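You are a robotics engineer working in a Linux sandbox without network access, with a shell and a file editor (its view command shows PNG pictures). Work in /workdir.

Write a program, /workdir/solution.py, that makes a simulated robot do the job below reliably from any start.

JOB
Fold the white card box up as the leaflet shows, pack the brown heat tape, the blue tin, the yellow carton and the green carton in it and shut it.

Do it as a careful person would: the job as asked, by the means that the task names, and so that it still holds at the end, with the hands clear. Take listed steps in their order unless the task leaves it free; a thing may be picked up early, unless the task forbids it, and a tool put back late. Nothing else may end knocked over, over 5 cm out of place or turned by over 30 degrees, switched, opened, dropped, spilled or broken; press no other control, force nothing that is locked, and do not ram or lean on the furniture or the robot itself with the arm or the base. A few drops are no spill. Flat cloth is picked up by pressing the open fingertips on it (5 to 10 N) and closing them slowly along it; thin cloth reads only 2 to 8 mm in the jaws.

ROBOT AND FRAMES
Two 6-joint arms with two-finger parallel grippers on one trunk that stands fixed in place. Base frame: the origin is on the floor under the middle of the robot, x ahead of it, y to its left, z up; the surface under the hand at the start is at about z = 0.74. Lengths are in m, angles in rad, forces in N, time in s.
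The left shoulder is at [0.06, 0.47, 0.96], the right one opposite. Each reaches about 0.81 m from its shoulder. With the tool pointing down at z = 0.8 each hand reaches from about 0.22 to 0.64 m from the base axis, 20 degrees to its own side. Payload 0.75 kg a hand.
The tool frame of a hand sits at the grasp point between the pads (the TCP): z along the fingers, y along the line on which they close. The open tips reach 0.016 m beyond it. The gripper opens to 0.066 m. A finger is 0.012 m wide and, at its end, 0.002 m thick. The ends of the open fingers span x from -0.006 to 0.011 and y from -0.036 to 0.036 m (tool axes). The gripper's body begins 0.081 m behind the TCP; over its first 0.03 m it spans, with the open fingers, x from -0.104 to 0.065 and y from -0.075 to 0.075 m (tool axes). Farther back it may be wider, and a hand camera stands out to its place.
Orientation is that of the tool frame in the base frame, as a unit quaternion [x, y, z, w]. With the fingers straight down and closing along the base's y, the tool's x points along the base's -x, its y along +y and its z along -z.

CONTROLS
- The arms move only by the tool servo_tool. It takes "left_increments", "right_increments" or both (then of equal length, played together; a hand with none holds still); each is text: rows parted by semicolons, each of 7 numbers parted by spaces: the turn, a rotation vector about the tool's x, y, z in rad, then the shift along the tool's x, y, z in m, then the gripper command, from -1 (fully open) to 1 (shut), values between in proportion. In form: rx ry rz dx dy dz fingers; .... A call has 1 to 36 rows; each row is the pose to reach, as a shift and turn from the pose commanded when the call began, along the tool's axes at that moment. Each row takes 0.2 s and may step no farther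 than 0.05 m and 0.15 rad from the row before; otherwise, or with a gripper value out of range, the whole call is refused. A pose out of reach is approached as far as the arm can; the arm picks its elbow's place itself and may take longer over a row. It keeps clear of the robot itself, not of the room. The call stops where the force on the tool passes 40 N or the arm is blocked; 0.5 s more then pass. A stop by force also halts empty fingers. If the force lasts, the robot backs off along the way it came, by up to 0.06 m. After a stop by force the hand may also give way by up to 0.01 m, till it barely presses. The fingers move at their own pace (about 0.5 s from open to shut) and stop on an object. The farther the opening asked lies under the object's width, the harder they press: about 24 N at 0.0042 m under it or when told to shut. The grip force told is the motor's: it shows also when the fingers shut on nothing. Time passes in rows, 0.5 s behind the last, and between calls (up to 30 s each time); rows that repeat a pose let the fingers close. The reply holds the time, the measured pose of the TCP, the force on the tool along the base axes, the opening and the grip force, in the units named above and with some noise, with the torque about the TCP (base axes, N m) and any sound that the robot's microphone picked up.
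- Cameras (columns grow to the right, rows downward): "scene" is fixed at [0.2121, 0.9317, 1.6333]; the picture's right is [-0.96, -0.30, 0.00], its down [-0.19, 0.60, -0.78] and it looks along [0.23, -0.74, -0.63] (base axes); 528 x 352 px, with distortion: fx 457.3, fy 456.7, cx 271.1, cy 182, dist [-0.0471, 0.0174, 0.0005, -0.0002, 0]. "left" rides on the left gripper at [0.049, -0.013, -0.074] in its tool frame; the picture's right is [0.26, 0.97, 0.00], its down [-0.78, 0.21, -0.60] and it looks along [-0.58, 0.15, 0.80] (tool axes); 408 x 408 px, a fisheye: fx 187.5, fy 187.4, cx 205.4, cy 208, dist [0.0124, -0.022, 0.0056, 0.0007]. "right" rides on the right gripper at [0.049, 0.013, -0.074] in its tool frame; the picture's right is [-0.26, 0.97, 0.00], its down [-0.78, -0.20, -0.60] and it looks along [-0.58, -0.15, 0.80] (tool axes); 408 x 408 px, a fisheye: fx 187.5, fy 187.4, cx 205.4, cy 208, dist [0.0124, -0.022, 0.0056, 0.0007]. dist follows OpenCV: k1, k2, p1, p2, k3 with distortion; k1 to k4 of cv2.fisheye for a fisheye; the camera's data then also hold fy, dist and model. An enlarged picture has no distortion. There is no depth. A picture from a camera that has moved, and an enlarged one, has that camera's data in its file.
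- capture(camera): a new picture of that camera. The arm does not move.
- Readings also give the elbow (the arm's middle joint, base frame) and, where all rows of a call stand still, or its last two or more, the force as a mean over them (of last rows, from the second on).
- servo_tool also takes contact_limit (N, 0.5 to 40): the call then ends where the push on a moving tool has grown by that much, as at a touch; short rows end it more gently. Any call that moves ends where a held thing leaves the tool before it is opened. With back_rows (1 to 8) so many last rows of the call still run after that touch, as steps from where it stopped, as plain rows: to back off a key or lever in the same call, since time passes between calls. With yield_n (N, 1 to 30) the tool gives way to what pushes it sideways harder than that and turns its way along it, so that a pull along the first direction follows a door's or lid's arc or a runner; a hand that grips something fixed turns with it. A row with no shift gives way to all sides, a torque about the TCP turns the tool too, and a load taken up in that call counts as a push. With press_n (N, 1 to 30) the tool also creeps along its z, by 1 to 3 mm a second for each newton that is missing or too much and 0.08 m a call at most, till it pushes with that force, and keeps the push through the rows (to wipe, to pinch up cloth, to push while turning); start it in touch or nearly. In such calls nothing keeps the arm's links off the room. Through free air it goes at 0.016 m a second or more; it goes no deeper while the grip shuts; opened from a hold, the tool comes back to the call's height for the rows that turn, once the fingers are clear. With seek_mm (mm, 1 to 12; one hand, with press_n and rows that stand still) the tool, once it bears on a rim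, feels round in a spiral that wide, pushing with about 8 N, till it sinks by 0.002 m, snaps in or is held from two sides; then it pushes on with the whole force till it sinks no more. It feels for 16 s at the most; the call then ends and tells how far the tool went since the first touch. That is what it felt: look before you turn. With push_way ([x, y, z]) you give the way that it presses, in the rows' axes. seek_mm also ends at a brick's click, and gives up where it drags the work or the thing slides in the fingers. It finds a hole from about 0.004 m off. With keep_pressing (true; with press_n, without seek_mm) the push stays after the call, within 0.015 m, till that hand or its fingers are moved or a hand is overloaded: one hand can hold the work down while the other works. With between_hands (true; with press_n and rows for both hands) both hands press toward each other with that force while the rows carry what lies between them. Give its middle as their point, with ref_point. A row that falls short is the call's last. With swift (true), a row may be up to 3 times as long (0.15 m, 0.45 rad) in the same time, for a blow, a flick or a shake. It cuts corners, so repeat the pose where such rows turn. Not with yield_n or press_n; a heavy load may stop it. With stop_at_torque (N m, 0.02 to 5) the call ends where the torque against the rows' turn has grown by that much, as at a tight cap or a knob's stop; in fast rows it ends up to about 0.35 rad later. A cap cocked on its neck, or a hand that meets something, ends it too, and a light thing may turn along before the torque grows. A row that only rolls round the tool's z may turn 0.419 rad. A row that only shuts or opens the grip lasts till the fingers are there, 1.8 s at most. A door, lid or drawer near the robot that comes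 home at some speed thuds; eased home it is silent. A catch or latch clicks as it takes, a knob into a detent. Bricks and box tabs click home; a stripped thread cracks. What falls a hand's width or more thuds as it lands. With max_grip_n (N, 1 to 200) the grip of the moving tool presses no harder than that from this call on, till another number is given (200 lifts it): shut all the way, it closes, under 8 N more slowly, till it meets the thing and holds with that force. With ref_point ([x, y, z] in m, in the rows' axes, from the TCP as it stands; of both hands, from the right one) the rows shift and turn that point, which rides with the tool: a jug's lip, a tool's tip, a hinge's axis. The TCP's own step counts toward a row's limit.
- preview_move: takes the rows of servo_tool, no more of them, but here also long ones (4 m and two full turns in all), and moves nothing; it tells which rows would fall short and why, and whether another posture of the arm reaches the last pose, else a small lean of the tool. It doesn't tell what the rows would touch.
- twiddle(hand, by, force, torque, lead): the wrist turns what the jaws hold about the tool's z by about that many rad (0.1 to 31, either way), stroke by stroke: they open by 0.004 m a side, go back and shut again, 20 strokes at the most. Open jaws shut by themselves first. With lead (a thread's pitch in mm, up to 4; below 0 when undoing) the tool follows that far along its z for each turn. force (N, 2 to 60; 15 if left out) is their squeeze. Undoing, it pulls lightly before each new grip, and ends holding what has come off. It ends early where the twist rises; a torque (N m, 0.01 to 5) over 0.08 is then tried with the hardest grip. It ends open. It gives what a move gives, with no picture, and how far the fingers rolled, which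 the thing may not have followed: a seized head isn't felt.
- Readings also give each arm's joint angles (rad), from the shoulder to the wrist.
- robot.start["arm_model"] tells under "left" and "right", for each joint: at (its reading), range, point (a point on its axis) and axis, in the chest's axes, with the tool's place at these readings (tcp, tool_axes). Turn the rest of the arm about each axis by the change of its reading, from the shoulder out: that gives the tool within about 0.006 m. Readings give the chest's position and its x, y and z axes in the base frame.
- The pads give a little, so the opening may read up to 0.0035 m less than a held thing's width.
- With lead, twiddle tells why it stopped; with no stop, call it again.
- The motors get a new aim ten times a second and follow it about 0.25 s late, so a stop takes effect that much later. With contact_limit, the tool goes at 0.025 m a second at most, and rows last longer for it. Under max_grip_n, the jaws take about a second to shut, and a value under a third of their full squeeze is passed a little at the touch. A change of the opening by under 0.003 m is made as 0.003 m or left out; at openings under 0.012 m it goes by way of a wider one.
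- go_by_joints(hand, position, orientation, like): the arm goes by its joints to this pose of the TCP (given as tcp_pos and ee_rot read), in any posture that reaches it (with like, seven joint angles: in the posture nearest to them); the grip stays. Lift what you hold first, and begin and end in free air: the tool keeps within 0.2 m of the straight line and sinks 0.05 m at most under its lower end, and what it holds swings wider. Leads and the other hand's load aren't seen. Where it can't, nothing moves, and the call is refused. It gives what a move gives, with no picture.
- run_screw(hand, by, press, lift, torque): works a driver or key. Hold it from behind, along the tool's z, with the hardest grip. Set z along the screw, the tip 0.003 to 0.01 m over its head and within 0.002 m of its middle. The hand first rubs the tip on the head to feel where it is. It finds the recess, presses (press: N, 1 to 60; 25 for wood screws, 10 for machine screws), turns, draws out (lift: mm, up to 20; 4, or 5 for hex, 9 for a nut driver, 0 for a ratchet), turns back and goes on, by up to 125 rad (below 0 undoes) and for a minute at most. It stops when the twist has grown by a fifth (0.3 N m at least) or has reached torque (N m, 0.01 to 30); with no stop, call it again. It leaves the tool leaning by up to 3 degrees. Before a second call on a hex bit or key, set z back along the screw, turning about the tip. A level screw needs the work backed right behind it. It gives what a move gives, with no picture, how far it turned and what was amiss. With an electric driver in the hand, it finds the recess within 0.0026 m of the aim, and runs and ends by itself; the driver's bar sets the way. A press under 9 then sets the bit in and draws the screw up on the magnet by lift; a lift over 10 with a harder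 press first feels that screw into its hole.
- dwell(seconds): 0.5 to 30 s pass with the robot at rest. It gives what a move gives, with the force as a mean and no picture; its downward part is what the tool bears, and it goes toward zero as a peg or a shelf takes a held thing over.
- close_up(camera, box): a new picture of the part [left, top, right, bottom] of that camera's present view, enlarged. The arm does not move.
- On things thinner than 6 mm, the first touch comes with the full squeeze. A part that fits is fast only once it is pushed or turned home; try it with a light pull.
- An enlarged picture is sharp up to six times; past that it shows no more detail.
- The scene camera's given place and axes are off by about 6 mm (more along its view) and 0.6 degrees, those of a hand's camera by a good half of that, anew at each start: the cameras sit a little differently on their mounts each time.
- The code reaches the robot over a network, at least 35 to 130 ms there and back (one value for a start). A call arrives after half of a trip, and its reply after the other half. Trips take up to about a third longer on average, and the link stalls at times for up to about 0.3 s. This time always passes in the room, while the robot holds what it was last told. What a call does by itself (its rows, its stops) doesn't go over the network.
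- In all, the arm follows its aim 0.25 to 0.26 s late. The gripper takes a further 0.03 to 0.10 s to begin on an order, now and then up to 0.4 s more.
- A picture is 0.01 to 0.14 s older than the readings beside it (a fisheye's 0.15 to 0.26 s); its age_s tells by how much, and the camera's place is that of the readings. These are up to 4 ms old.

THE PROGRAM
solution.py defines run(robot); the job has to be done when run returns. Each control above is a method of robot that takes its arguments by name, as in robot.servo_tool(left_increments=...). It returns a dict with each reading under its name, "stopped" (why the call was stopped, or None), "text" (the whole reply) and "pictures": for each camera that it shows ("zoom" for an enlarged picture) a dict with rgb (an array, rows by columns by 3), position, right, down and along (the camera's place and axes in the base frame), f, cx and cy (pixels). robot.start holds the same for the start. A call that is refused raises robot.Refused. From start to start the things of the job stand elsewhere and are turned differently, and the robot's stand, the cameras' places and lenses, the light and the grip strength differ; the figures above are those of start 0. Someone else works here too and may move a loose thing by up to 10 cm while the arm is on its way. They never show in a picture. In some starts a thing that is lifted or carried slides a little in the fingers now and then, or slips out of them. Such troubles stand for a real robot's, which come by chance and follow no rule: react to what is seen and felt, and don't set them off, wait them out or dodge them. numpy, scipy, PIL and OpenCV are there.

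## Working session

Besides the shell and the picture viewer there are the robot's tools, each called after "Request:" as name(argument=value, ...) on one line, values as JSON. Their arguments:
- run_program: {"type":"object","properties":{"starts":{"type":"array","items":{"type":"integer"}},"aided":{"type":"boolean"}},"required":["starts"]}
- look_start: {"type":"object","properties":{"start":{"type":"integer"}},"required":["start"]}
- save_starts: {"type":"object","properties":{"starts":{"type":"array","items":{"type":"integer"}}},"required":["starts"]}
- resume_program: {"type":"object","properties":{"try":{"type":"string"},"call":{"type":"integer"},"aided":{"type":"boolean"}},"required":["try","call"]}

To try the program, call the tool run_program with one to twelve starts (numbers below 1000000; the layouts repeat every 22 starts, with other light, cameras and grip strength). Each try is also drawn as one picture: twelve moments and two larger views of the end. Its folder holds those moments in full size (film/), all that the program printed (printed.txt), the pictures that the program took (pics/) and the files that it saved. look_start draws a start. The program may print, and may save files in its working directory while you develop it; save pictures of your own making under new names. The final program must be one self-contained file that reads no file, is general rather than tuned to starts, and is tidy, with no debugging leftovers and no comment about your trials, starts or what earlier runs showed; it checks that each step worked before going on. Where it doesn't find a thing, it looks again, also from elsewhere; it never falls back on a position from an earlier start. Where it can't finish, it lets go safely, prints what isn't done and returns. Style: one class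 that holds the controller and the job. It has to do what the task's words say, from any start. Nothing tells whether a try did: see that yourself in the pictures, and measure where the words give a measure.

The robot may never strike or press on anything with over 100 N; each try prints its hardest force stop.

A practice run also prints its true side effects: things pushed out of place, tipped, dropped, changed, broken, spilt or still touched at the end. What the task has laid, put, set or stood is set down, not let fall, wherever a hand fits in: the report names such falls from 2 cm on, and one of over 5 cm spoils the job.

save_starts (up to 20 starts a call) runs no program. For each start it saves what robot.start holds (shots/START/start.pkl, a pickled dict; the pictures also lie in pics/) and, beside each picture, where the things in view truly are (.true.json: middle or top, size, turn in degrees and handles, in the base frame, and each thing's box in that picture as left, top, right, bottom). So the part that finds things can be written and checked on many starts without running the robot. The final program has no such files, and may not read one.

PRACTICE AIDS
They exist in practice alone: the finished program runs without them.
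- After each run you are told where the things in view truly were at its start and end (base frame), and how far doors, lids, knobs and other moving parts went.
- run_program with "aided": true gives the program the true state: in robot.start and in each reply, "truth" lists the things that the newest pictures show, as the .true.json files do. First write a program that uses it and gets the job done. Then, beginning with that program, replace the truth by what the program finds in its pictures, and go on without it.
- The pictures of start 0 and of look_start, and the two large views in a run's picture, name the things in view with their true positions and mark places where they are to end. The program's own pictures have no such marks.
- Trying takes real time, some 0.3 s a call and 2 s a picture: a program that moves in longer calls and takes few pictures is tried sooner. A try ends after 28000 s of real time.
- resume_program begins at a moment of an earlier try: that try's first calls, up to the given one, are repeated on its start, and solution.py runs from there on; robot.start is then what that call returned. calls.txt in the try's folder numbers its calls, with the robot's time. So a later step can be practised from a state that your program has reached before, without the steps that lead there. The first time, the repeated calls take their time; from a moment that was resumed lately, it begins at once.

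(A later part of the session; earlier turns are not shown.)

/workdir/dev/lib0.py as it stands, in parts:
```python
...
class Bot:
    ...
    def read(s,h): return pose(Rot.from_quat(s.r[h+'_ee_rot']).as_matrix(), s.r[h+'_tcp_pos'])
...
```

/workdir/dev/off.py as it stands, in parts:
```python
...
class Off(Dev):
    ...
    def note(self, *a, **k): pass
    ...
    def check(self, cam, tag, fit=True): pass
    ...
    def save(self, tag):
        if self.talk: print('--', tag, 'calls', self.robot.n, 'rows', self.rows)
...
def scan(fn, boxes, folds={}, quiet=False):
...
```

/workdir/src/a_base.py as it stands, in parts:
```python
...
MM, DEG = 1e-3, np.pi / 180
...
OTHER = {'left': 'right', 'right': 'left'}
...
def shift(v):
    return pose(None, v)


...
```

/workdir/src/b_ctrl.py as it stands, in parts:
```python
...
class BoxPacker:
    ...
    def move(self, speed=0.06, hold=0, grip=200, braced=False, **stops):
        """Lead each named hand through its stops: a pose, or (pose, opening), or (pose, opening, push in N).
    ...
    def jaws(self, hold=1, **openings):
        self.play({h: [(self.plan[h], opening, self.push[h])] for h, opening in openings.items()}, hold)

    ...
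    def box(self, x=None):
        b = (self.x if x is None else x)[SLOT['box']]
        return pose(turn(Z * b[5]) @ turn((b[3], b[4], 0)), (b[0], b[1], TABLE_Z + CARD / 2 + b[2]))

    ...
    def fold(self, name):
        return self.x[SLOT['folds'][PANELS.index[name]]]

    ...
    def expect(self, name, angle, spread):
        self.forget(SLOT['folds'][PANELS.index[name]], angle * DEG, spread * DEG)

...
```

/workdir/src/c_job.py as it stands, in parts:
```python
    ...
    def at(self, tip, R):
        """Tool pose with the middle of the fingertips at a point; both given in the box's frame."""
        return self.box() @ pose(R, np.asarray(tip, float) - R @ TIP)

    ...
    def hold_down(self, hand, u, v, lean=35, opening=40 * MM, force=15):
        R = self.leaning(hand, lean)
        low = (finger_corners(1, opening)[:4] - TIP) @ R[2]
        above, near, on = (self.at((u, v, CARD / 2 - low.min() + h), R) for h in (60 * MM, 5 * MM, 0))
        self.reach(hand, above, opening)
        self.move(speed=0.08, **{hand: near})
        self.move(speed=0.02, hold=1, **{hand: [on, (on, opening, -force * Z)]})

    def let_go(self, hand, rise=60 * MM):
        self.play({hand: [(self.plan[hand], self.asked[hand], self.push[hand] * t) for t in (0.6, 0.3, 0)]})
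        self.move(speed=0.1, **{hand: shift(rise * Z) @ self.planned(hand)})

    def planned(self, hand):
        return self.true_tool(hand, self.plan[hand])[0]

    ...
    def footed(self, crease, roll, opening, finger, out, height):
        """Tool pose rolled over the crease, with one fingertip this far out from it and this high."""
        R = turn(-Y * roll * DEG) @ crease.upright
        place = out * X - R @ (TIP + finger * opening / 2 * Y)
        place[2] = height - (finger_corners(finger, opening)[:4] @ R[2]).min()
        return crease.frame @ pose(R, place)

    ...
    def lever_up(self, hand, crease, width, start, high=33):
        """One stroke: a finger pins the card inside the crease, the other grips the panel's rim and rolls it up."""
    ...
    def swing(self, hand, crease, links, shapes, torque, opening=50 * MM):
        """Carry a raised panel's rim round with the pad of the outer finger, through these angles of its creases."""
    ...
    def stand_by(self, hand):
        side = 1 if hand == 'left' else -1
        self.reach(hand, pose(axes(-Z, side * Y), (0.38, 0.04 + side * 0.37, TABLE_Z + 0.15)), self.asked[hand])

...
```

```bash
cd /workdir
cat > exp/e26.py <<'EOF'
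def over(self, hand, name, width, angle, torque, hold, lever, **how):
    other = OTHER[hand]; self.working = [name]
    for _ in range(5):
        if self.fold(name) > 8 * DEG: break
        self.lever_up(hand, self.crease(name, **lever), width, max(self.fold(name) / DEG, 0), high=36)
        self.expect(name, 12, 8)
        self.check(hand, 'levered')
    crease = self.crease(name, **how)
    self.move(speed=0.1, **{hand: self.footed(crease, -10, 50 * MM, crease.outer, width + 6 * MM, 30 * MM)})
    self.hold_down(other, **hold)
    stop = self.swing(hand, crease, np.array([width]), np.linspace(self.fold(name) / DEG, angle, 13)[:, None], torque)
    self.note('swung', hand)
    self.check(hand, 'over', fit=False)
    rest = 0.66 * (angle - 14)
    clear = stop([rest], 8 * MM, 0)[0]
    self.move(speed=0.06, hold=2, braced=True, **{hand: [stop([a], 0, 0.3) for a in np.linspace(angle, rest, 5)] + [clear, shift(30 * MM * Z) @ clear]})
    self.expect(name, rest, 8)
    self.check(hand, 'rest')
    self.let_go(other)
    self.stand_by(other)
def wing(j, s, angle=115):
    over(j, 'right', 'wing' + s, 29.3 * MM, angle, .12, hold=dict(u=.04 if s == '-' else -.04, v=-.15, lean=25, force=17, opening=.04), lever=dict(towards=-Y, along=.025, lean=8), towards=-Y, along=.03, lean=10)
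def flap(j, angle=115):
    over(j, 'right', 'flap', 29.3 * MM, angle, .13, hold=dict(u=-.0, v=-.145, lean=32, force=20, opening=.025), lever=dict(towards=-X), towards=-X)
def seat(j):
    j.jaws(left=.022)
    j.move(speed=0.06, hold=2, left=shift(45 * MM * Z) @ j.planned('left')); j.check('left', 'free')
    R = j.crease('front', towards=-X); R = j.box()[:3,:3].T @ R.frame[:3,:3] @ R.upright
    j.move(speed=.05, left=[(j.at((0, .067, .05), R), 0)])
    j.move(speed=.02, hold=3, left=[j.at((0, .067, .041), R), (j.at((0, .067, .040), R), 0, -22 * Z)]); j.note('seat', 'left'); j.check('left', 'seat', fit=False)
    j.let_go('left'); j.check('left', 'seated'); j.let_go('right')
def job(j):
    seat(j); j.stand_by('left'); j.save('tray'); j.notes=False
    flap(j); wing(j, '-'); wing(j, '+')
EOF
cat > tmp/t.py <<'EOF'
exec(open('dev/off.py').read()); exec(open('exp/e26.py').read())
F={'side+':90,'side-':90,'front':90,'top':90,'inner':90,'front ear+':90,'front ear-':90,'back ear+':86,'back ear-':86}
for f in (flap, lambda j: wing(j,'-',150), lambda j: wing(j,'+',150)):
    scan(f, [(.388,.045,-4),(.38,.10,-4)], F); F['flap']=70
EOF
python3 tmp/t.py
```

```text
(0.388, 0.045, -4) ok hands -20 ldummy/rail@swing; F:flap 4 r@swing
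(0.38, 0.1, -4) ok hands -20 ldummy/rail@swing; F:flap 4 r@swing
(0.388, 0.045, -4) FAIL <lambda>>wing>over>hold_down>reach>travel wristbend 24 r@lever_up
(0.38, 0.1, -4) ok hands -2 rrail/dummy@swing; stand 13 rrail@lever_up; F:wing- 4 r@swing
(0.388, 0.045, -4) ok wristbend 21 r@lever_up; hands -2 rrail/dummy@swing; F:wing+ 4 r@swing
(0.38, 0.1, -4) ok hands -2 rrail/dummy@swing; F:wing+ 4 r@swing
```

```bash
cd /workdir && ls && wc -l src/*.py && cat mk.sh
```

```text
__pycache__
dev
exp
mk.sh
pics
runs
shots
solution.py
src
start0
tmp
  312 src/a_base.py
  368 src/b_ctrl.py
  234 src/c_job.py
  141 src/dev.py
 1055 total
#!/bin/bash
# mk.sh exp.py [checkpoint.pkl | run_number call]: builds a development solution.py
cd /workdir
cat src/[a-c]_*.py src/dev.py > solution.py
if [ -n "$2" ]; then python3 -c "
import sys,zlib,base64,pickle,glob
d=pickle.load(open(glob.glob('runs/$2_*/snaps.pkl')[0],'rb'))[int('$3')] if '$3' else open('$2','rb').read()
print('import zlib,base64\nCK=zlib.decompress(base64.b64decode(%r))'%base64.b64encode(zlib.compress(d)))" >> solution.py; fi
cat $1 >> solution.py
python3 -m py_compile solution.py
```

```bash
cd /workdir && cat src/a_base.py
```

```text
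import re
import time
from types import SimpleNamespace

import cv2
import numpy as np
from scipy.spatial.transform import Rotation

MM, DEG = 1e-3, np.pi / 180
X, Y, Z = np.eye(3)
HANDS = ('left', 'right')
OTHER = {'left': 'right', 'right': 'left'}
TABLE_Z = 0.74


# ---------------------------------------------------------------- poses

def unit(v):
    v = np.asarray(v, float)
    return v / np.linalg.norm(v)


def turn(vector):
    return cv2.Rodrigues(np.asarray(vector, float))[0]


def rotvec(T):
    return Rotation.from_matrix(T[:3, :3]).as_rotvec()


def pose(R=None, p=(0, 0, 0)):
    T = np.eye(4)
    if R is not None:
        T[:3, :3] = R
    T[:3, 3] = p
    return T


def shift(v):
    return pose(None, v)


def inv(T):
    return pose(T[:3, :3].T, -T[:3, :3].T @ T[:3, 3])


def apply(T, points):
    return np.asarray(points, float) @ T[:3, :3].T + T[:3, 3]


def about(point, axis, angle):
    R = turn(np.asarray(axis, float) * angle)
    return pose(R, point - R @ point)


def gap(A, B):
    """Shift and turn that lead from pose A to pose B."""
    return np.r_[B[:3, 3] - A[:3, 3], rotvec(B @ inv(A))]


def blend(A, B, t):
    g = t * gap(A, B)
    return pose(turn(g[3:]) @ A[:3, :3], A[:3, 3] + g[:3])


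def axes(z, x):
    """Tool axes with the fingers along z and the camera's side of the hand towards x."""
    z = unit(z)
    x = unit(x - z * np.dot(x, z))
    return np.c_[x, np.cross(z, x), z]


def wrap(angle):
    return (angle + np.pi) % (2 * np.pi) - np.pi


# ---------------------------------------------------------------- arms

JOINTS = [0, 1, 3, 4, 5, 6]
STIFFNESS = np.array([48, 200, 205, 20, 37, 14.0])
JAW_MAX = 66 * MM
TIP = np.array([3.6, 0, 16]) * MM


def make_arm(model, chest):
    at, limits, point, axis = (np.array(model[key], float)[JOINTS] for key in ('at', 'range', 'point', 'axis'))
    tool = pose(Rotation.from_matrix(np.array(model['tool_axes']).T).as_matrix(), model['tcp'])
    return SimpleNamespace(at=at, limits=limits, point=apply(chest, point), tool=chest @ tool,
                           axis=np.array([unit(chest[:3, :3] @ a) for a in axis]))


def forward(arm, q):
    """Tool pose, Jacobian and the joints' places at these joint angles."""
    T, directions, points = np.eye(4), [], []
    for point, axis, angle in zip(arm.point, arm.axis, q - arm.at):
        directions.append(T[:3, :3] @ axis)
        points.append(T[:3, :3] @ point + T[:3, 3])
        T = T @ about(point, axis, angle)
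    T, directions, points = T @ arm.tool, np.array(directions), np.array(points)
    return T, np.vstack([np.cross(directions, T[:3, 3] - points).T, directions.T]), points


def servo_lag(arm, q, sense):
    """How far each joint's aim has to lead it, against sag and against friction in the given sense."""
    T, _, points = forward(arm, q)
    out = np.array([np.cos(q[0]) * X + np.sin(q[0]) * np.cross(arm.axis[0], X)])[0]
    levers = (np.array([points[2], points[3], points[4], T[:3, 3]]) - points[1]) @ out
    load = levers @ (6.4, 4.4, 5.9, 3.2)
    sag = np.array([0, 0.73 - 0.16 * load, 0.08, 0, 0, 0])
    return (sag + sense * np.array([0.26, 0.26 + 0.06 * load, 0.38, 0.12, 0.12, 0.25])) * DEG


def finger_corners(side, opening):
    """Corners of one finger in the tool's axes."""
    rings = ((16, -1.3, 8.5, 0, 2), (-36, -19.3, 19.4, 4.9, 24), (-50, -30, 30, 6, 27), (-81, -22, 22, 6, 27))
    return np.array([(x * MM, side * (opening / 2 + y * MM), z * MM)
                     for z, *edge in rings for x in edge[:2] for y in edge[2:]])


def finger_rims(opening):
    """Points on the fingertips' outline as the hand's camera sees it, with the direction of each."""
    points, directions = [], []
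    for s in (1, -1):
        near, far = (np.array([x * MM, s * opening / 2, 16 * MM]) for x in (8.5, -1.3))
        for start, way, first, last, sense in ((near + s * 2 * MM * Y, (0.21, s * 0.42, -1), 2, 26, s),
                                               (far, (-0.346, s * 0.095, -1), 2, 40, -s), (near, -X, 1.5, 8.3, -s)):
            points += [start + np.array(way) * t * MM for t in np.linspace(first, last, 14)]
            directions += [sense * unit(way)] * 14
    return np.array(points), np.array(directions)


# ---------------------------------------------------------------- cameras

def make_view(picture):
    rgb = np.asarray(picture['rgb'])
    frame = Rotation.from_matrix(np.c_[picture['right'], picture['down'], picture['along']]).as_matrix()
    return SimpleNamespace(rgb=rgb, size=np.array(rgb.shape[1::-1]), told=pose(frame, picture['position']),
                           f=np.array([picture['f'], picture.get('fy', picture['f'])]),
                           centre=np.array([picture['cx'], picture['cy']]),
                           dist=np.asarray(picture.get('dist', np.zeros(5)), float),
                           fisheye=picture.get('model') == 'fisheye')


def project(view, camera, points):
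    P = apply(inv(camera), points)
    k, xy = view.dist, P[..., :2]
    if view.fisheye:
        r = np.maximum(np.linalg.norm(xy, axis=-1, keepdims=True), 1e-9)
        a = np.arctan2(r, P[..., 2:])
        b = np.minimum(a, 1.4) ** 2
        xy = xy / r * a * (1 + b * (k[0] + b * (k[1] + b * (k[2] + b * k[3]))))
    else:
        xy = xy / np.maximum(P[..., 2:], 1e-3)
        r2 = np.minimum((xy ** 2).sum(-1, keepdims=True), 1.5)
        xy = xy * (1 + r2 * (k[0] + r2 * (k[1] + r2 * k[4]))) + 2 * xy * (xy @ k[[3, 2]])[..., None] + r2 * k[[3, 2]]
    return xy * view.f + view.centre


def project_with_slope(view, camera, points):
    pixels = project(view, camera, points)
    return pixels, np.stack([(project(view, camera, points + 1e-5 * e) - pixels) / 1e-5 for e in (X, Y, Z)], 2)


def shows(view, pixels, margin=3):
    inside = ((pixels > margin) & (pixels < view.size - 1 - margin)).all(-1)
    if view.fisheye:
        inside &= np.linalg.norm(pixels - view.centre, axis=-1) < 0.5 * view.size[0] + 10 - margin
    return inside


def sample(image, pixels):
    pixels = np.atleast_3d(pixels[None])[0] if pixels.ndim == 3 else pixels[None]
    values = cv2.remap(image, pixels[..., 0].astype(np.float32), pixels[..., 1].astype(np.float32), cv2.INTER_LINEAR,
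                       borderMode=cv2.BORDER_REPLICATE)
    return values


def find_falls(image, pixels, normals, reach, least, either=False):
    """Along each normal: the offset in pixels of the likeliest fall in the image, and its depth (0 for none)."""
    most = np.ceil(np.max(reach)) + 2
    offsets = np.arange(-most, most + 0.1, 0.5)
    along = normals[:, ::-1] * (1, -1)
    profile = sum(sample(image, (pixels + k * along)[:, None] + normals[:, None] * offsets[:, None]) for k in (-1, 0, 1)) / 3
    fall, offsets = profile[:, :-4] - profile[:, 4:], offsets[3:-3]
    fall = np.where(np.reshape(either, (-1, 1)), np.abs(fall), fall)
    left, mid, right = fall[:, :-2], fall[:, 1:-1], fall[:, 2:]
    reach = np.reshape(reach, (-1, 1))
    peak = (mid >= left) & (mid > right) & (mid > least) & (np.abs(offsets) <= reach)
    rows, best = np.arange(len(pixels)), (peak * np.minimum(mid, 4 * least) * np.exp(-(offsets / reach) ** 2)).argmax(1)
    a, b, c = left[rows, best], mid[rows, best], right[rows, best]
    return offsets[best] + 0.25 * np.clip((c - a) / np.maximum(2 * b - a - c, 1e-6), -1, 1), b * peak[rows, best]


# ---------------------------------------------------------------- the box

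CARD = 2.8 * MM
SIDE_U, END_V, EAR_V, WALL = 81.6 * MM, 71.6 * MM, 68.4 * MM, 38 * MM


def blank_panels():
    """name: (parent, point on its crease, way out from the crease, outline), in mm on the flat blank.

    u runs across the blank, v from the lid to the front wall; a name that ends in + lies at positive u."""
    def both(half):
        return half + [(-u, v) for u, v in reversed(half)]

    panels = {
        'base': (None, (0, 0), (0, 1), both([(81.6, -71.6), (81.6, 71.6)])),
        'front': ('base', (0, 71.6), (0, 1), both([(82.3, 71.6), (82.3, 109.7)])),
        'top': ('front', (0, 109.7), (0, 1), both([(78.2, 109.7), (78.2, 116.4)])),
        'inner': ('top', (0, 116.4), (0, 1), both([(78.2, 116.4), (75.2, 151.5)])),
        'back': ('base', (0, -71.6), (0, -1), both([(81.3, -109.7), (81.3, -71.6)])),
        'lid': ('back', (0, -109.7), (0, -1), both([(77.3, -242.6), (77.3, -109.7)])),
        'flap': ('lid', (0, -242.6), (0, -1), both([(60.3, -271.9), (71.8, -242.6)])),
    }
    half = {
        'side': ('base', (81.6, 0), (1, 0), [(81.6, -68.4), (118.6, -68.4), (118.6, 68.4), (81.6, 68.4)]),
        'front ear': ('side', (100, 68.4), (0, 1),
                      [(84.1, 68.4), (116.8, 68.4), (116.8, 96.6), (106.8, 116.4), (84.1, 116.4)]),
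        'back ear': ('side', (100, -68.4), (0, -1),
                     [(84.1, -113.2), (106.8, -113.2), (116.8, -93.2), (116.8, -68.4), (84.1, -68.4)]),
        'wing': ('lid', (77.3, -176), (1, 0), [(77.3, -235), (106.6, -223.9), (106.6, -148), (101, -136.9),
                                               (94.7, -127.7), (88.4, -120.6), (83, -116.9), (77.3, -115.8)]),
    }
    for name, (parent, point, way, outline) in half.items():
        for s, mark in ((1, '+'), (-1, '-')):
            panels[name + mark] = (parent + mark if parent == 'side' else parent, (s * point[0], point[1]),
                                   (s * way[0], way[1]), [(s * u, v) for u, v in outline[::s]])
    return panels


def make_panels():
    """The box as rigid panels on creases; its frame sits in the middle of the base's thickness."""
    drawn = blank_panels()
    names = list(drawn)
    P = SimpleNamespace(names=names, index={name: i for i, name in enumerate(names)})
    P.parent = [P.index.get(p[0]) for p in drawn.values()]
    P.pivot = np.array([[*p[1], 0] for p in drawn.values()]) * MM
    P.way = np.array([[*p[2], 0] for p in drawn.values()], float)
    P.axis = np.cross(P.way, Z)
    P.outline = [np.array(p[3]) * MM for p in drawn.values()]
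    P.outward = [np.array([unit((b - a)[::-1] * (1, -1)) for a, b in zip(o, np.roll(o, -1, 0))]) for o in P.outline]
    P.moved_by = np.zeros((len(names),) * 2)
    for i in range(1, len(names)):
        P.moved_by[i] = P.moved_by[P.parent[i]]
        P.moved_by[i, i] = 1
    return P


PANELS = make_panels()


def covers(i, points, grow=0.0):
    outward = PANELS.outward[i]
    return (points[:, :2] @ outward.T - (PANELS.outline[i] * outward).sum(1) < grow).all(1)


def make_rims():
    """Points along the panels' rims on the flat blank; those on a crease name the panel that turns about it."""
    lines = [(i, a, b) for i, o in enumerate(PANELS.outline) for a, b in zip(o, np.roll(o, -1, 0))]
    for u in (26.4, -62.6):
        slot = np.array([(u, 62.6), (u, 67.2), (u + 36.2, 67.2), (u + 36.2, 62.6)]) * MM
        lines += [(0, a, b) for a, b in zip(slot, np.roll(slot, -1, 0))]
        lines.append((PANELS.index['inner'], np.array([u + 33, 154.5]) * MM, np.array([u + 3, 154.5]) * MM))
    rims = []
    for i, a, b in lines:
        along, n = unit(b - a), max(1, int(np.linalg.norm(b - a) / (4 * MM)))
        for p in a + (b - a) * ((np.arange(n) + 0.5) / n)[:, None]:
            beyond = (p + 0.5 * MM * along[::-1] * (1, -1))[None]
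            across = [j for j in range(len(PANELS.names)) if j != i and covers(j, beyond)[0]]
            crease = 0 if not across else i if PANELS.parent[i] == across[0] else across[0]
            if not (0.15 < p[1] < 0.153 and 0.025 < abs(p[0]) < 0.064):
                rims.append([i, crease, *p, 0, *along, 0])
    rims = np.array(rims)
    return SimpleNamespace(panel=rims[:, 0].astype(int), crease=rims[:, 1].astype(int), at=rims[:, 2:5], along=rims[:, 5:])


RIMS = make_rims()


def panel_frames(box, folds):
    """For each panel, the map from the flat blank to where it is now."""
    frames = [box]
    for i in range(1, len(PANELS.names)):
        frames.append(frames[PANELS.parent[i]] @ about(PANELS.pivot[i], PANELS.axis[i], folds[i]))
    return np.array(frames)


def hidden_by_box(frames, eye, points, own=None, grow=0.5 * MM):
    hidden = np.zeros(len(points), bool)
    for i, frame in enumerate(frames):
        back = inv(frame)
        e, p = apply(back, eye), apply(back, points)
        for w in (-0.45 * CARD, 0.45 * CARD):
            t = (w - e[2]) / (p[:, 2] - e[2] + 1e-12)
            hidden |= (t > 0) & (t < 0.998) & covers(i, e + t[:, None] * (p - e), grow) & (own != i)
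    return hidden


def seen_rims(frames, eye, only=None):
    """The visible cut rims of the faces that look at the eye: places, directions along and outward, panels."""
    pick = RIMS.crease == 0
    if only is not None:
        pick = pick & only[RIMS.panel]
    panel = RIMS.panel[pick]
    R = frames[panel, :3, :3]
    points = np.einsum('nij,nj->ni', R, RIMS.at[pick]) + frames[panel, :3, 3]
    height = ((eye - points) * R[:, :, 2]).sum(1)
    points = points + np.sign(height)[:, None] * R[:, :, 2] * CARD / 2
    along = np.einsum('nij,nj->ni', R, RIMS.along[pick])
    seen = ~hidden_by_box(frames, eye, points, panel) & (np.abs(height) > 0.04 * np.linalg.norm(eye - points, axis=1))
    return points[seen], along[seen], np.cross(along, R[:, :, 2])[seen], panel[seen]
```

```bash
cd /workdir && cat src/b_ctrl.py
```

```text
# ---------------------------------------------------------------- what is estimated from pictures

def make_state():
    """Slots of the estimated state, and the spread of each before anything is seen."""
    spreads = {'box': [0.5, 0.5, 0.2 * MM, 0.1 * DEG, 0.1 * DEG, 3], 'folds': [0.3 * DEG] * len(PANELS.names),
               'scene': [7 * MM] * 3 + [0.6 * DEG] * 3, 'jitter': [0.3 * MM] * 3 + [0.08 * DEG] * 3}
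    for hand in HANDS:
        spreads[hand] = [0.8 * DEG] * 3 + [1.8 * DEG] * 3 + [4 * MM] * 3 + [0.2 * DEG] * 3 + [2 * MM] * 2
        spreads[hand + ' mount'] = [3.5 * MM] * 3 + [0.35 * DEG] * 3
    ends = np.cumsum([len(s) for s in spreads.values()])
    slots = {name: np.arange(end - len(s), end) for (name, s), end in zip(spreads.items(), ends)}
    return slots, np.concatenate(list(spreads.values()))


SLOT, SPREAD = make_state()


def nudged(T, by):
    return pose(turn(by[3:]) @ T[:3, :3], T[:3, 3] + by[:3])


class Trouble(Exception):
    pass


class Stopped(Trouble):
    pass


class BoxPacker:
    carrying = False

    def __init__(self, robot):
        self.robot = robot
        start = robot.start
        chest = pose(Rotation.from_matrix(np.array(start['chest axes']).T).as_matrix(), start['chest position'])
        self.arm = {h: make_arm(start['arm_model'][h], chest) for h in HANDS}
        self.x, self.cov = np.zeros(len(SPREAD)), np.diag(SPREAD ** 2)
        self.q, self.opening, self.aim, self.plan, self.asked = {}, {}, {}, {}, {}
        self.sense, self.rested, self.trim, self.push = {}, {}, {}, {}
        self.take(start)
        self.mount = {}
        for h in HANDS:
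            self.start_from_rest(h)
            self.mount[h] = inv(self.aim[h]) @ make_view(start['pictures'][h]).told

    # ------------------------------------------------------------ kinematics with the estimated errors

    def take(self, reply):
        """Keep a reply; the joint angles are refined with the steadier reading of the tool."""
        self.reply = reply
        for h in HANDS:
            told = pose(Rotation.from_quat(reply[h + '_ee_rot']).as_matrix(), reply[h + '_tcp_pos'])
            self.q[h] = self.joints_near(h, told, np.array(reply[h + '_joint angles'])[JOINTS])
            self.opening[h] = max(reply[h + '_grip_width'], 0)

    def joints_near(self, hand, told, q):
        T, J, _ = forward(self.arm[hand], q)
        weight = np.array([1 / (0.2 * MM)] * 3 + [1 / (0.06 * DEG)] * 3) ** 2
        return q + np.linalg.solve(J.T @ (J * weight[:, None]) + np.eye(6) / (0.06 * DEG) ** 2, J.T @ (weight * gap(T, told)))

    def true_tool(self, hand, q, x=None):
        errors = (self.x if x is None else x)[SLOT[hand]]
        T, J, points = forward(self.arm[hand], q + errors[:6])
        T[:3, 3] += errors[6:9] + errors[12] * unit(points[2] - points[1]) + errors[13] * unit(points[4] - points[2])
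        return about(np.array([0.35, 0, TABLE_Z]), errors[9:12], 1) @ T, J

    def tool(self, hand):
        return self.true_tool(hand, self.q[hand])[0]

    def solve(self, hand, target, q):
        """Joint angles near q that truly put the tool there, or None."""
        low, high = self.arm[hand].limits.T + np.array([[0.05], [-0.05]])
        low[2] = 0.3
        for _ in range(30):
            T, J = self.true_tool(hand, q)
            miss = gap(T, target)
            if np.abs(miss).max() < 3e-5:
                return q
            step = J.T @ np.linalg.solve(J @ J.T + 1e-5 * np.eye(6), miss)
            q = np.clip(q + step / max(1, np.abs(step).max() / 0.3), low, high)
        return q if np.abs(miss).max() < 1e-3 else None

    # ------------------------------------------------------------ moving

    def route(self, hand, stops, speed, q=None):
        """Rows (joint angles, opening, push) through stops of (pose, opening, push); None if one is out of reach."""
        q = self.plan[hand] if q is None else q
        last, rows = (self.true_tool(hand, q)[0], self.asked[hand], self.push[hand]), []
        for stop in stops:
            g = gap(last[0], stop[0])
            n = int(np.ceil(max(np.linalg.norm(g[:3]) / (0.2 * speed), np.linalg.norm(g[3:]) / min(0.12, 1.2 * speed), 1e-3)))
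            for t in np.arange(1, n + 1) / n:
                q = self.solve(hand, blend(last[0], stop[0], t), q)
                if q is None:
                    return None
                rows.append((q, (1 - t) * last[1] + t * stop[1], (1 - t) * last[2] + t * stop[2]))
            last = stop
        return rows

    def move(self, speed=0.06, hold=0, grip=200, braced=False, **stops):
        """Lead each named hand through its stops: a pose, or (pose, opening), or (pose, opening, push in N).

        With braced, the other hand, which holds the box down, leans against the sideways part of the push."""
        routes = {}
        for h, path in stops.items():
            full, opening = [], self.asked[h]
            for stop in path if isinstance(path, list) else [path]:
                stop = stop if isinstance(stop, tuple) else (stop,)
                opening = stop[1] if len(stop) > 1 and stop[1] is not None else opening
                full.append((stop[0], opening, np.asarray(stop[2], float) if len(stop) > 2 else np.zeros(3)))
            routes[h] = self.route(h, full, speed)
            if routes[h] is None:
                raise Trouble(f'the {h} hand cannot reach a place')
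        if braced:
            other = OTHER[h]
            routes[other] = [(self.plan[other], self.asked[other], np.r_[-0.6 * push[:2], self.push[other][2]])
                             for _, _, push in routes[h]]
        self.play(routes, hold, max_grip_n=grip)

    def play(self, routes, hold=0, **options):
        count = max(len(rows) for rows in routes.values())
        aims = {}
        for h, rows in routes.items():
            aims[h] = []
            for q, opening, push in rows + rows[-1:] * (count - len(rows)):
                bend = forward(self.arm[h], q)[1][:3].T @ push / STIFFNESS
                travel = q + bend / 4 - self.rested[h]
                moving = np.abs(travel) > 0.06 * DEG
                self.sense[h] = np.where(moving, np.sign(travel), self.sense[h])
                self.rested[h] = self.rested[h] + moving * travel
                lead = servo_lag(self.arm[h], q, self.sense[h]) + bend + self.trim[h]
                aims[h].append((forward(self.arm[h], q + lead)[0], opening))
            self.plan[h], self.asked[h], self.push[h] = rows[-1]
        steps, last = [], {h: self.aim[h] for h in aims}
        for k in range(count):
            sizes = [np.linalg.norm(gap(last[h], aims[h][k][0]).reshape(2, 3), axis=1) / (0.048, 0.145) for h in aims]
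            n = max(1, int(np.ceil(np.max(sizes))))
            steps += [{h: (blend(last[h], aims[h][k][0], (i + 1) / n), aims[h][k][1]) for h in aims} for i in range(n)]
            last = {h: aims[h][k][0] for h in aims}
        steps += steps[-1:] * hold
        while steps:
            text, part = {}, steps[:36]
            for h in part[0]:
                rows = [(inv(self.aim[h]) @ step[h][0], 1 - 2 * np.clip(step[h][1] / JAW_MAX, 0, 1)) for step in part]
                text[h + '_increments'] = '; '.join(' '.join('%.6f' % v for v in (*rotvec(D), *D[:3, 3], grip)) for D, grip in rows)
                self.aim[h] = part[-1][h][0]
            self.take(self.robot.servo_tool(**text, **options))
            self.after_call(aims)
            why, steps = self.reply['stopped'], steps[36:]
            if why and 'left the tool' in why and not self.carrying:
                print('   resumed', why[:18])
                idle = {h: (self.aim[h], self.asked[h]) for h in HANDS}
                steps = [{**idle, **step} for step in part[int(re.search(r'row (\d+)', why)[1]) - 1:] + steps]
                self.aim = {h: forward(self.arm[h], self.q[h])[0] for h in HANDS}
                steps.insert(0, {h: (blend(self.aim[h], T, 0.5), opening) for h, (T, opening) in steps[0].items()})
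            elif why or 'short' in self.reply['text']:
                for h in HANDS:
                    self.start_from_rest(h)
                raise Stopped(why or 'a move fell short')

    def start_from_rest(self, hand):
        self.aim[hand] = forward(self.arm[hand], self.q[hand])[0]
        self.plan[hand], self.rested[hand], self.asked[hand] = self.q[hand], self.q[hand], self.opening[hand]
        self.sense[hand], self.trim[hand], self.push[hand] = np.zeros(6), np.zeros(6), np.zeros(3)

    def after_call(self, aims):
        pass

    def joints_for(self, hand, target):
        """The joint angles for a pose with the elbow up and the wrist bent the usual way, or None."""
        wrist = apply(target, -0.2 * Z) - self.arm[hand].point[1]
        waist = self.arm[hand].at[0] + np.sign(self.arm[hand].axis[0, 2]) * wrap(
            np.arctan2(wrist[1], wrist[0]) - np.arctan2(*(self.arm[hand].point[4] - self.arm[hand].point[1])[1::-1]))
        for swing, roll in ((0, 0), (0, 2), (0, -2), (1.3, 0), (-1.3, 0), (1.3, -2), (-1.3, 2), (2.3, -2), (-2.3, 2)):
            q = self.solve(hand, target, np.array([waist, 0.5, 1.4, swing, 1.0, roll]))
            if q is not None and q[4] > 0:
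                return q
        return None

    def travel(self, speed=0.2, hold=0, **stops):
        """Swing each named hand through free air by its joints; stops as for move."""
        routes = {}
        for h, path in stops.items():
            q, opening, routes[h] = self.plan[h], self.asked[h], []
            for stop in path if isinstance(path, list) else [path]:
                target, width = stop if isinstance(stop, tuple) else (stop, opening)
                end = self.joints_for(h, target)
                if end is None:
                    raise Trouble(f'the {h} hand cannot reach a place')
                shifted = np.linalg.norm(gap(forward(self.arm[h], q)[0], target)[:3])
                n = int(np.ceil(max(shifted / (0.2 * speed), np.abs(end - q).max() / 0.12, 1e-3)))
                routes[h] += [(q + t * (end - q), opening + t * (width - opening), np.zeros(3)) for t in np.arange(1, n + 1) / n]
                q, opening = end, width
        self.play(routes, hold, max_grip_n=200)

    def miss(self, hand):
        """Shift from where the fingertips are planned to be to where they are."""
        return apply(self.tool(hand), TIP) - apply(self.true_tool(hand, self.plan[hand])[0], TIP)

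    def settle(self, *hands, within=0.8 * MM, tries=2):
        """In free air: learn what the joints still lack of the plan, and make it up."""
        for _ in range(tries):
            off = [h for h in hands if np.linalg.norm(self.miss(h)) > within]
            if not off:
                return
            for h in off:
                lack = self.plan[h] - self.q[h]
                sense = np.where(np.abs(lack) > 0.06 * DEG, np.sign(lack), self.sense[h])
                self.trim[h] += np.clip(lack, -DEG, DEG)
                self.sense[h] = sense
            self.play({h: [(self.plan[h], self.asked[h], self.push[h])] for h in off}, hold=1)

    def jaws(self, hold=1, **openings):
        self.play({h: [(self.plan[h], opening, self.push[h])] for h, opening in openings.items()}, hold)

    # ------------------------------------------------------------ seeing

    def box(self, x=None):
        b = (self.x if x is None else x)[SLOT['box']]
        return pose(turn(Z * b[5]) @ turn((b[3], b[4], 0)), (b[0], b[1], TABLE_Z + CARD / 2 + b[2]))

    def frames(self):
        return panel_frames(self.box(), self.x[SLOT['folds']])

    def fold(self, name):
        return self.x[SLOT['folds'][PANELS.index[name]]]

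    def loosen(self, slots, spread):
        self.cov[slots, slots] += np.square(spread)

    def forget(self, slots, value, spread):
        slots = np.atleast_1d(slots)
        self.cov[slots, :] = self.cov[:, slots] = 0
        self.x[slots], self.cov[slots, slots] = value, np.square(spread)

    def expect(self, name, angle, spread):
        self.forget(SLOT['folds'][PANELS.index[name]], angle * DEG, spread * DEG)

    def box_may_have_slid(self, by=3 * MM):
        self.loosen(SLOT['box'][[0, 1, 5]], np.array([by, by, by / 0.12]))

    def camera(self, view, x=None):
        x = self.x if x is None else x
        if view.name == 'scene':
            return nudged(view.told, x[SLOT['scene']])
        mount = nudged(self.mount[view.name], x[SLOT[view.name + ' mount']])
        return nudged(self.true_tool(view.name, view.q, x)[0], x[SLOT['jitter']]) @ mount

    def slopes(self, function, slots):
        """How a pose that depends on the state shifts and turns with these slots."""
        T, slopes = function(self.x), np.zeros((6, len(self.x)))
        for i in slots:
            x = self.x.copy()
            x[i] += 1e-5
            slopes[:, i] = gap(T, function(x)) / 1e-5
        return slopes

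    def picture(self, name, box=None):
        if box is None:
            reply = self.robot.capture(camera=name)
        else:
            reply = self.robot.close_up(camera=name, box=[int(v) for v in box])
        self.seen = reply
        return self.prepare(name, reply['pictures'][name if box is None else 'zoom'])

    def prepare(self, name, picture):
        view = make_view(picture)
        view.name = name
        if name in HANDS:
            view.q = self.joints_near(name, view.told @ inv(self.mount[name]), self.q[name])
        view.hands = {h: (self.q[h], self.opening[h]) for h in HANDS}
        view.card = cv2.GaussianBlur(np.log(view.rgb[..., 2].astype(np.float32) + 15), (0, 0), 0.7)
        return view

    def refine(self, measure, rounds):
        """Fold a picture into the state. measure(cov) gives offsets in pixels, their slopes and their weights."""
        prior, information, cov = self.x.copy(), np.linalg.inv(self.cov), self.cov
        for k in range(rounds):
            offsets, J, weights, reach = measure(cov, k)
            step = np.zeros(len(prior))
            for _ in range(4):
                scale = np.maximum(reach / 4, 0.5)
                w = weights / (1 + ((offsets - J @ step) / scale) ** 2) / (1.5 * scale) ** 2
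                H = information + J.T @ (J * w[:, None])
                step = np.linalg.solve(H, J.T @ (w * offsets) + information @ (prior - self.x))
            self.x = self.x + step
            cov = 0.3 * cov + 0.7 * np.linalg.inv(H)
        self.cov = np.linalg.inv(H)
        return offsets - J @ step, weights

    def fit_fingers(self, hand, view):
        """Find where the hand's camera sits from the outline of its own fingertips."""
        slots = SLOT[hand + ' mount']
        points, directions = finger_rims(self.opening[hand])
        dark = cv2.GaussianBlur(-view.rgb.mean(2).astype(np.float32), (0, 0), 0.8)

        def measure(cov, k):
            mount = nudged(self.mount[hand], self.x[slots])
            pixels, G = project_with_slope(view, mount, points)
            t = np.einsum('nij,nj->ni', G, directions)
            normals = t[:, ::-1] * (1, -1) / np.linalg.norm(t, axis=1)[:, None]
            reach = np.full(len(points), (36, 24, 16, 10, 6, 4, 3)[k])
            offsets, depth = find_falls(dark, pixels, normals, reach, 12)
            g = np.einsum('ni,nij->nj', normals, G)
            J = np.zeros((len(points), len(self.x)))
            J[:, slots] = np.c_[-g, np.cross(g, points - mount[:3, 3])]
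            return offsets, J, (depth > 0) * 1.0, reach

        rest, used = self.refine(measure, 7)
        return np.mean((np.abs(rest) < 1) & (used > 0))

    def hand_mask(self, view, camera):
        """Where the fingers and the other dark parts of the robot cover the picture."""
        mask = cv2.morphologyEx((view.rgb.max(2) < 60).astype(np.uint8), cv2.MORPH_OPEN, np.ones((9, 9)))
        for h, (q, opening) in view.hands.items():
            tool = self.true_tool(h, q)[0] if h != view.name else camera @ inv(nudged(self.mount[h], self.x[SLOT[h + ' mount']]))
            for side in (1, -1):
                rings = apply(tool, finger_corners(side, opening)).reshape(4, 4, 3)
                for a, b in zip(rings, rings[1:]):
                    for t in np.linspace(0, 0.75, 4):
                        corners = np.r_[a + t * (b - a), a + (t + 0.25) * (b - a)]
                        if apply(inv(camera), corners)[:, 2].min() > 0:
                            pixels = np.clip(project(view, camera, corners), -2000, 2000).astype(np.int32)
                            cv2.fillConvexPoly(mask, cv2.convexHull(pixels), 1)
        return cv2.dilate(mask, np.ones((7, 7))).astype(np.float32)

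    def rim_pixels(self, view, camera, frames, only=None):
        points, along, outward, panel = seen_rims(frames, camera[:3, 3], only)
        pixels, G = project_with_slope(view, camera, points)
        t = np.einsum('nij,nj->ni', G, along)
        length = np.linalg.norm(t, axis=1)
        normals = t[:, ::-1] * (1, -1) / length[:, None]
        normals *= np.sign((normals * np.einsum('nij,nj->ni', G, outward)).sum(1))[:, None]
        keep = shows(view, pixels)
        return points[keep], pixels[keep], normals[keep], np.einsum('ni,nij->nj', normals, G)[keep], panel[keep], length[keep]

    def fit_box(self, view, rounds=8):
        """Fit the box's rims to a picture; gives the share of the expected rims that was found, by panel."""
        self.forget(SLOT['jitter'], 0, SPREAD[SLOT['jitter']])
        own = SLOT['scene'] if view.name == 'scene' else np.r_[SLOT[view.name], SLOT[view.name + ' mount'], SLOT['jitter']]
        eye_slopes = self.slopes(lambda x: self.camera(view, x), own)
        box_slopes = self.slopes(self.box, SLOT['box'])
        mask = self.hand_mask(view, self.camera(view))

        def measure(cov, k):
            camera, frames = self.camera(view), self.frames()
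            points, pixels, normals, g, panel, length = self.rim_pixels(view, camera, frames)
            if len(points) < 5:
                raise Trouble('the box is out of view')
            J = np.c_[-g, np.cross(g, points - camera[:3, 3])] @ eye_slopes
            J -= np.c_[-g, np.cross(g, points - frames[0, :3, 3])] @ box_slopes
            hinges = np.einsum('nij,nj->ni', frames[:, :3, :3], PANELS.axis)
            pivots = np.einsum('nij,nj->ni', frames[:, :3, :3], PANELS.pivot) + frames[:, :3, 3]
            J[:, SLOT['folds']] = (np.cross(hinges, points[:, None] - pivots) * g[:, None]).sum(2) * PANELS.moved_by[panel]
            reach = np.clip(2.5 * np.sqrt(((J @ cov) * J).sum(1)), 2, 25)
            offsets, depth = find_falls(view.card, pixels, normals, reach, 0.08)
            view.free = sample(mask, pixels)[0] == 0
            found = pixels + normals * offsets[:, None]
            usable = (depth > 0) & view.free & shows(view, found) & (sample(mask, found)[0] == 0)
            view.panel, view.pixels = panel, pixels
            return offsets, J, usable * np.minimum(1, length * 4 * MM / 3), reach

        rest, used = self.refine(measure, rounds)
        view.hit = (np.abs(rest) < 1) & (used > 0)
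        return view.hit.sum() / max(view.free.sum(), 1)
```

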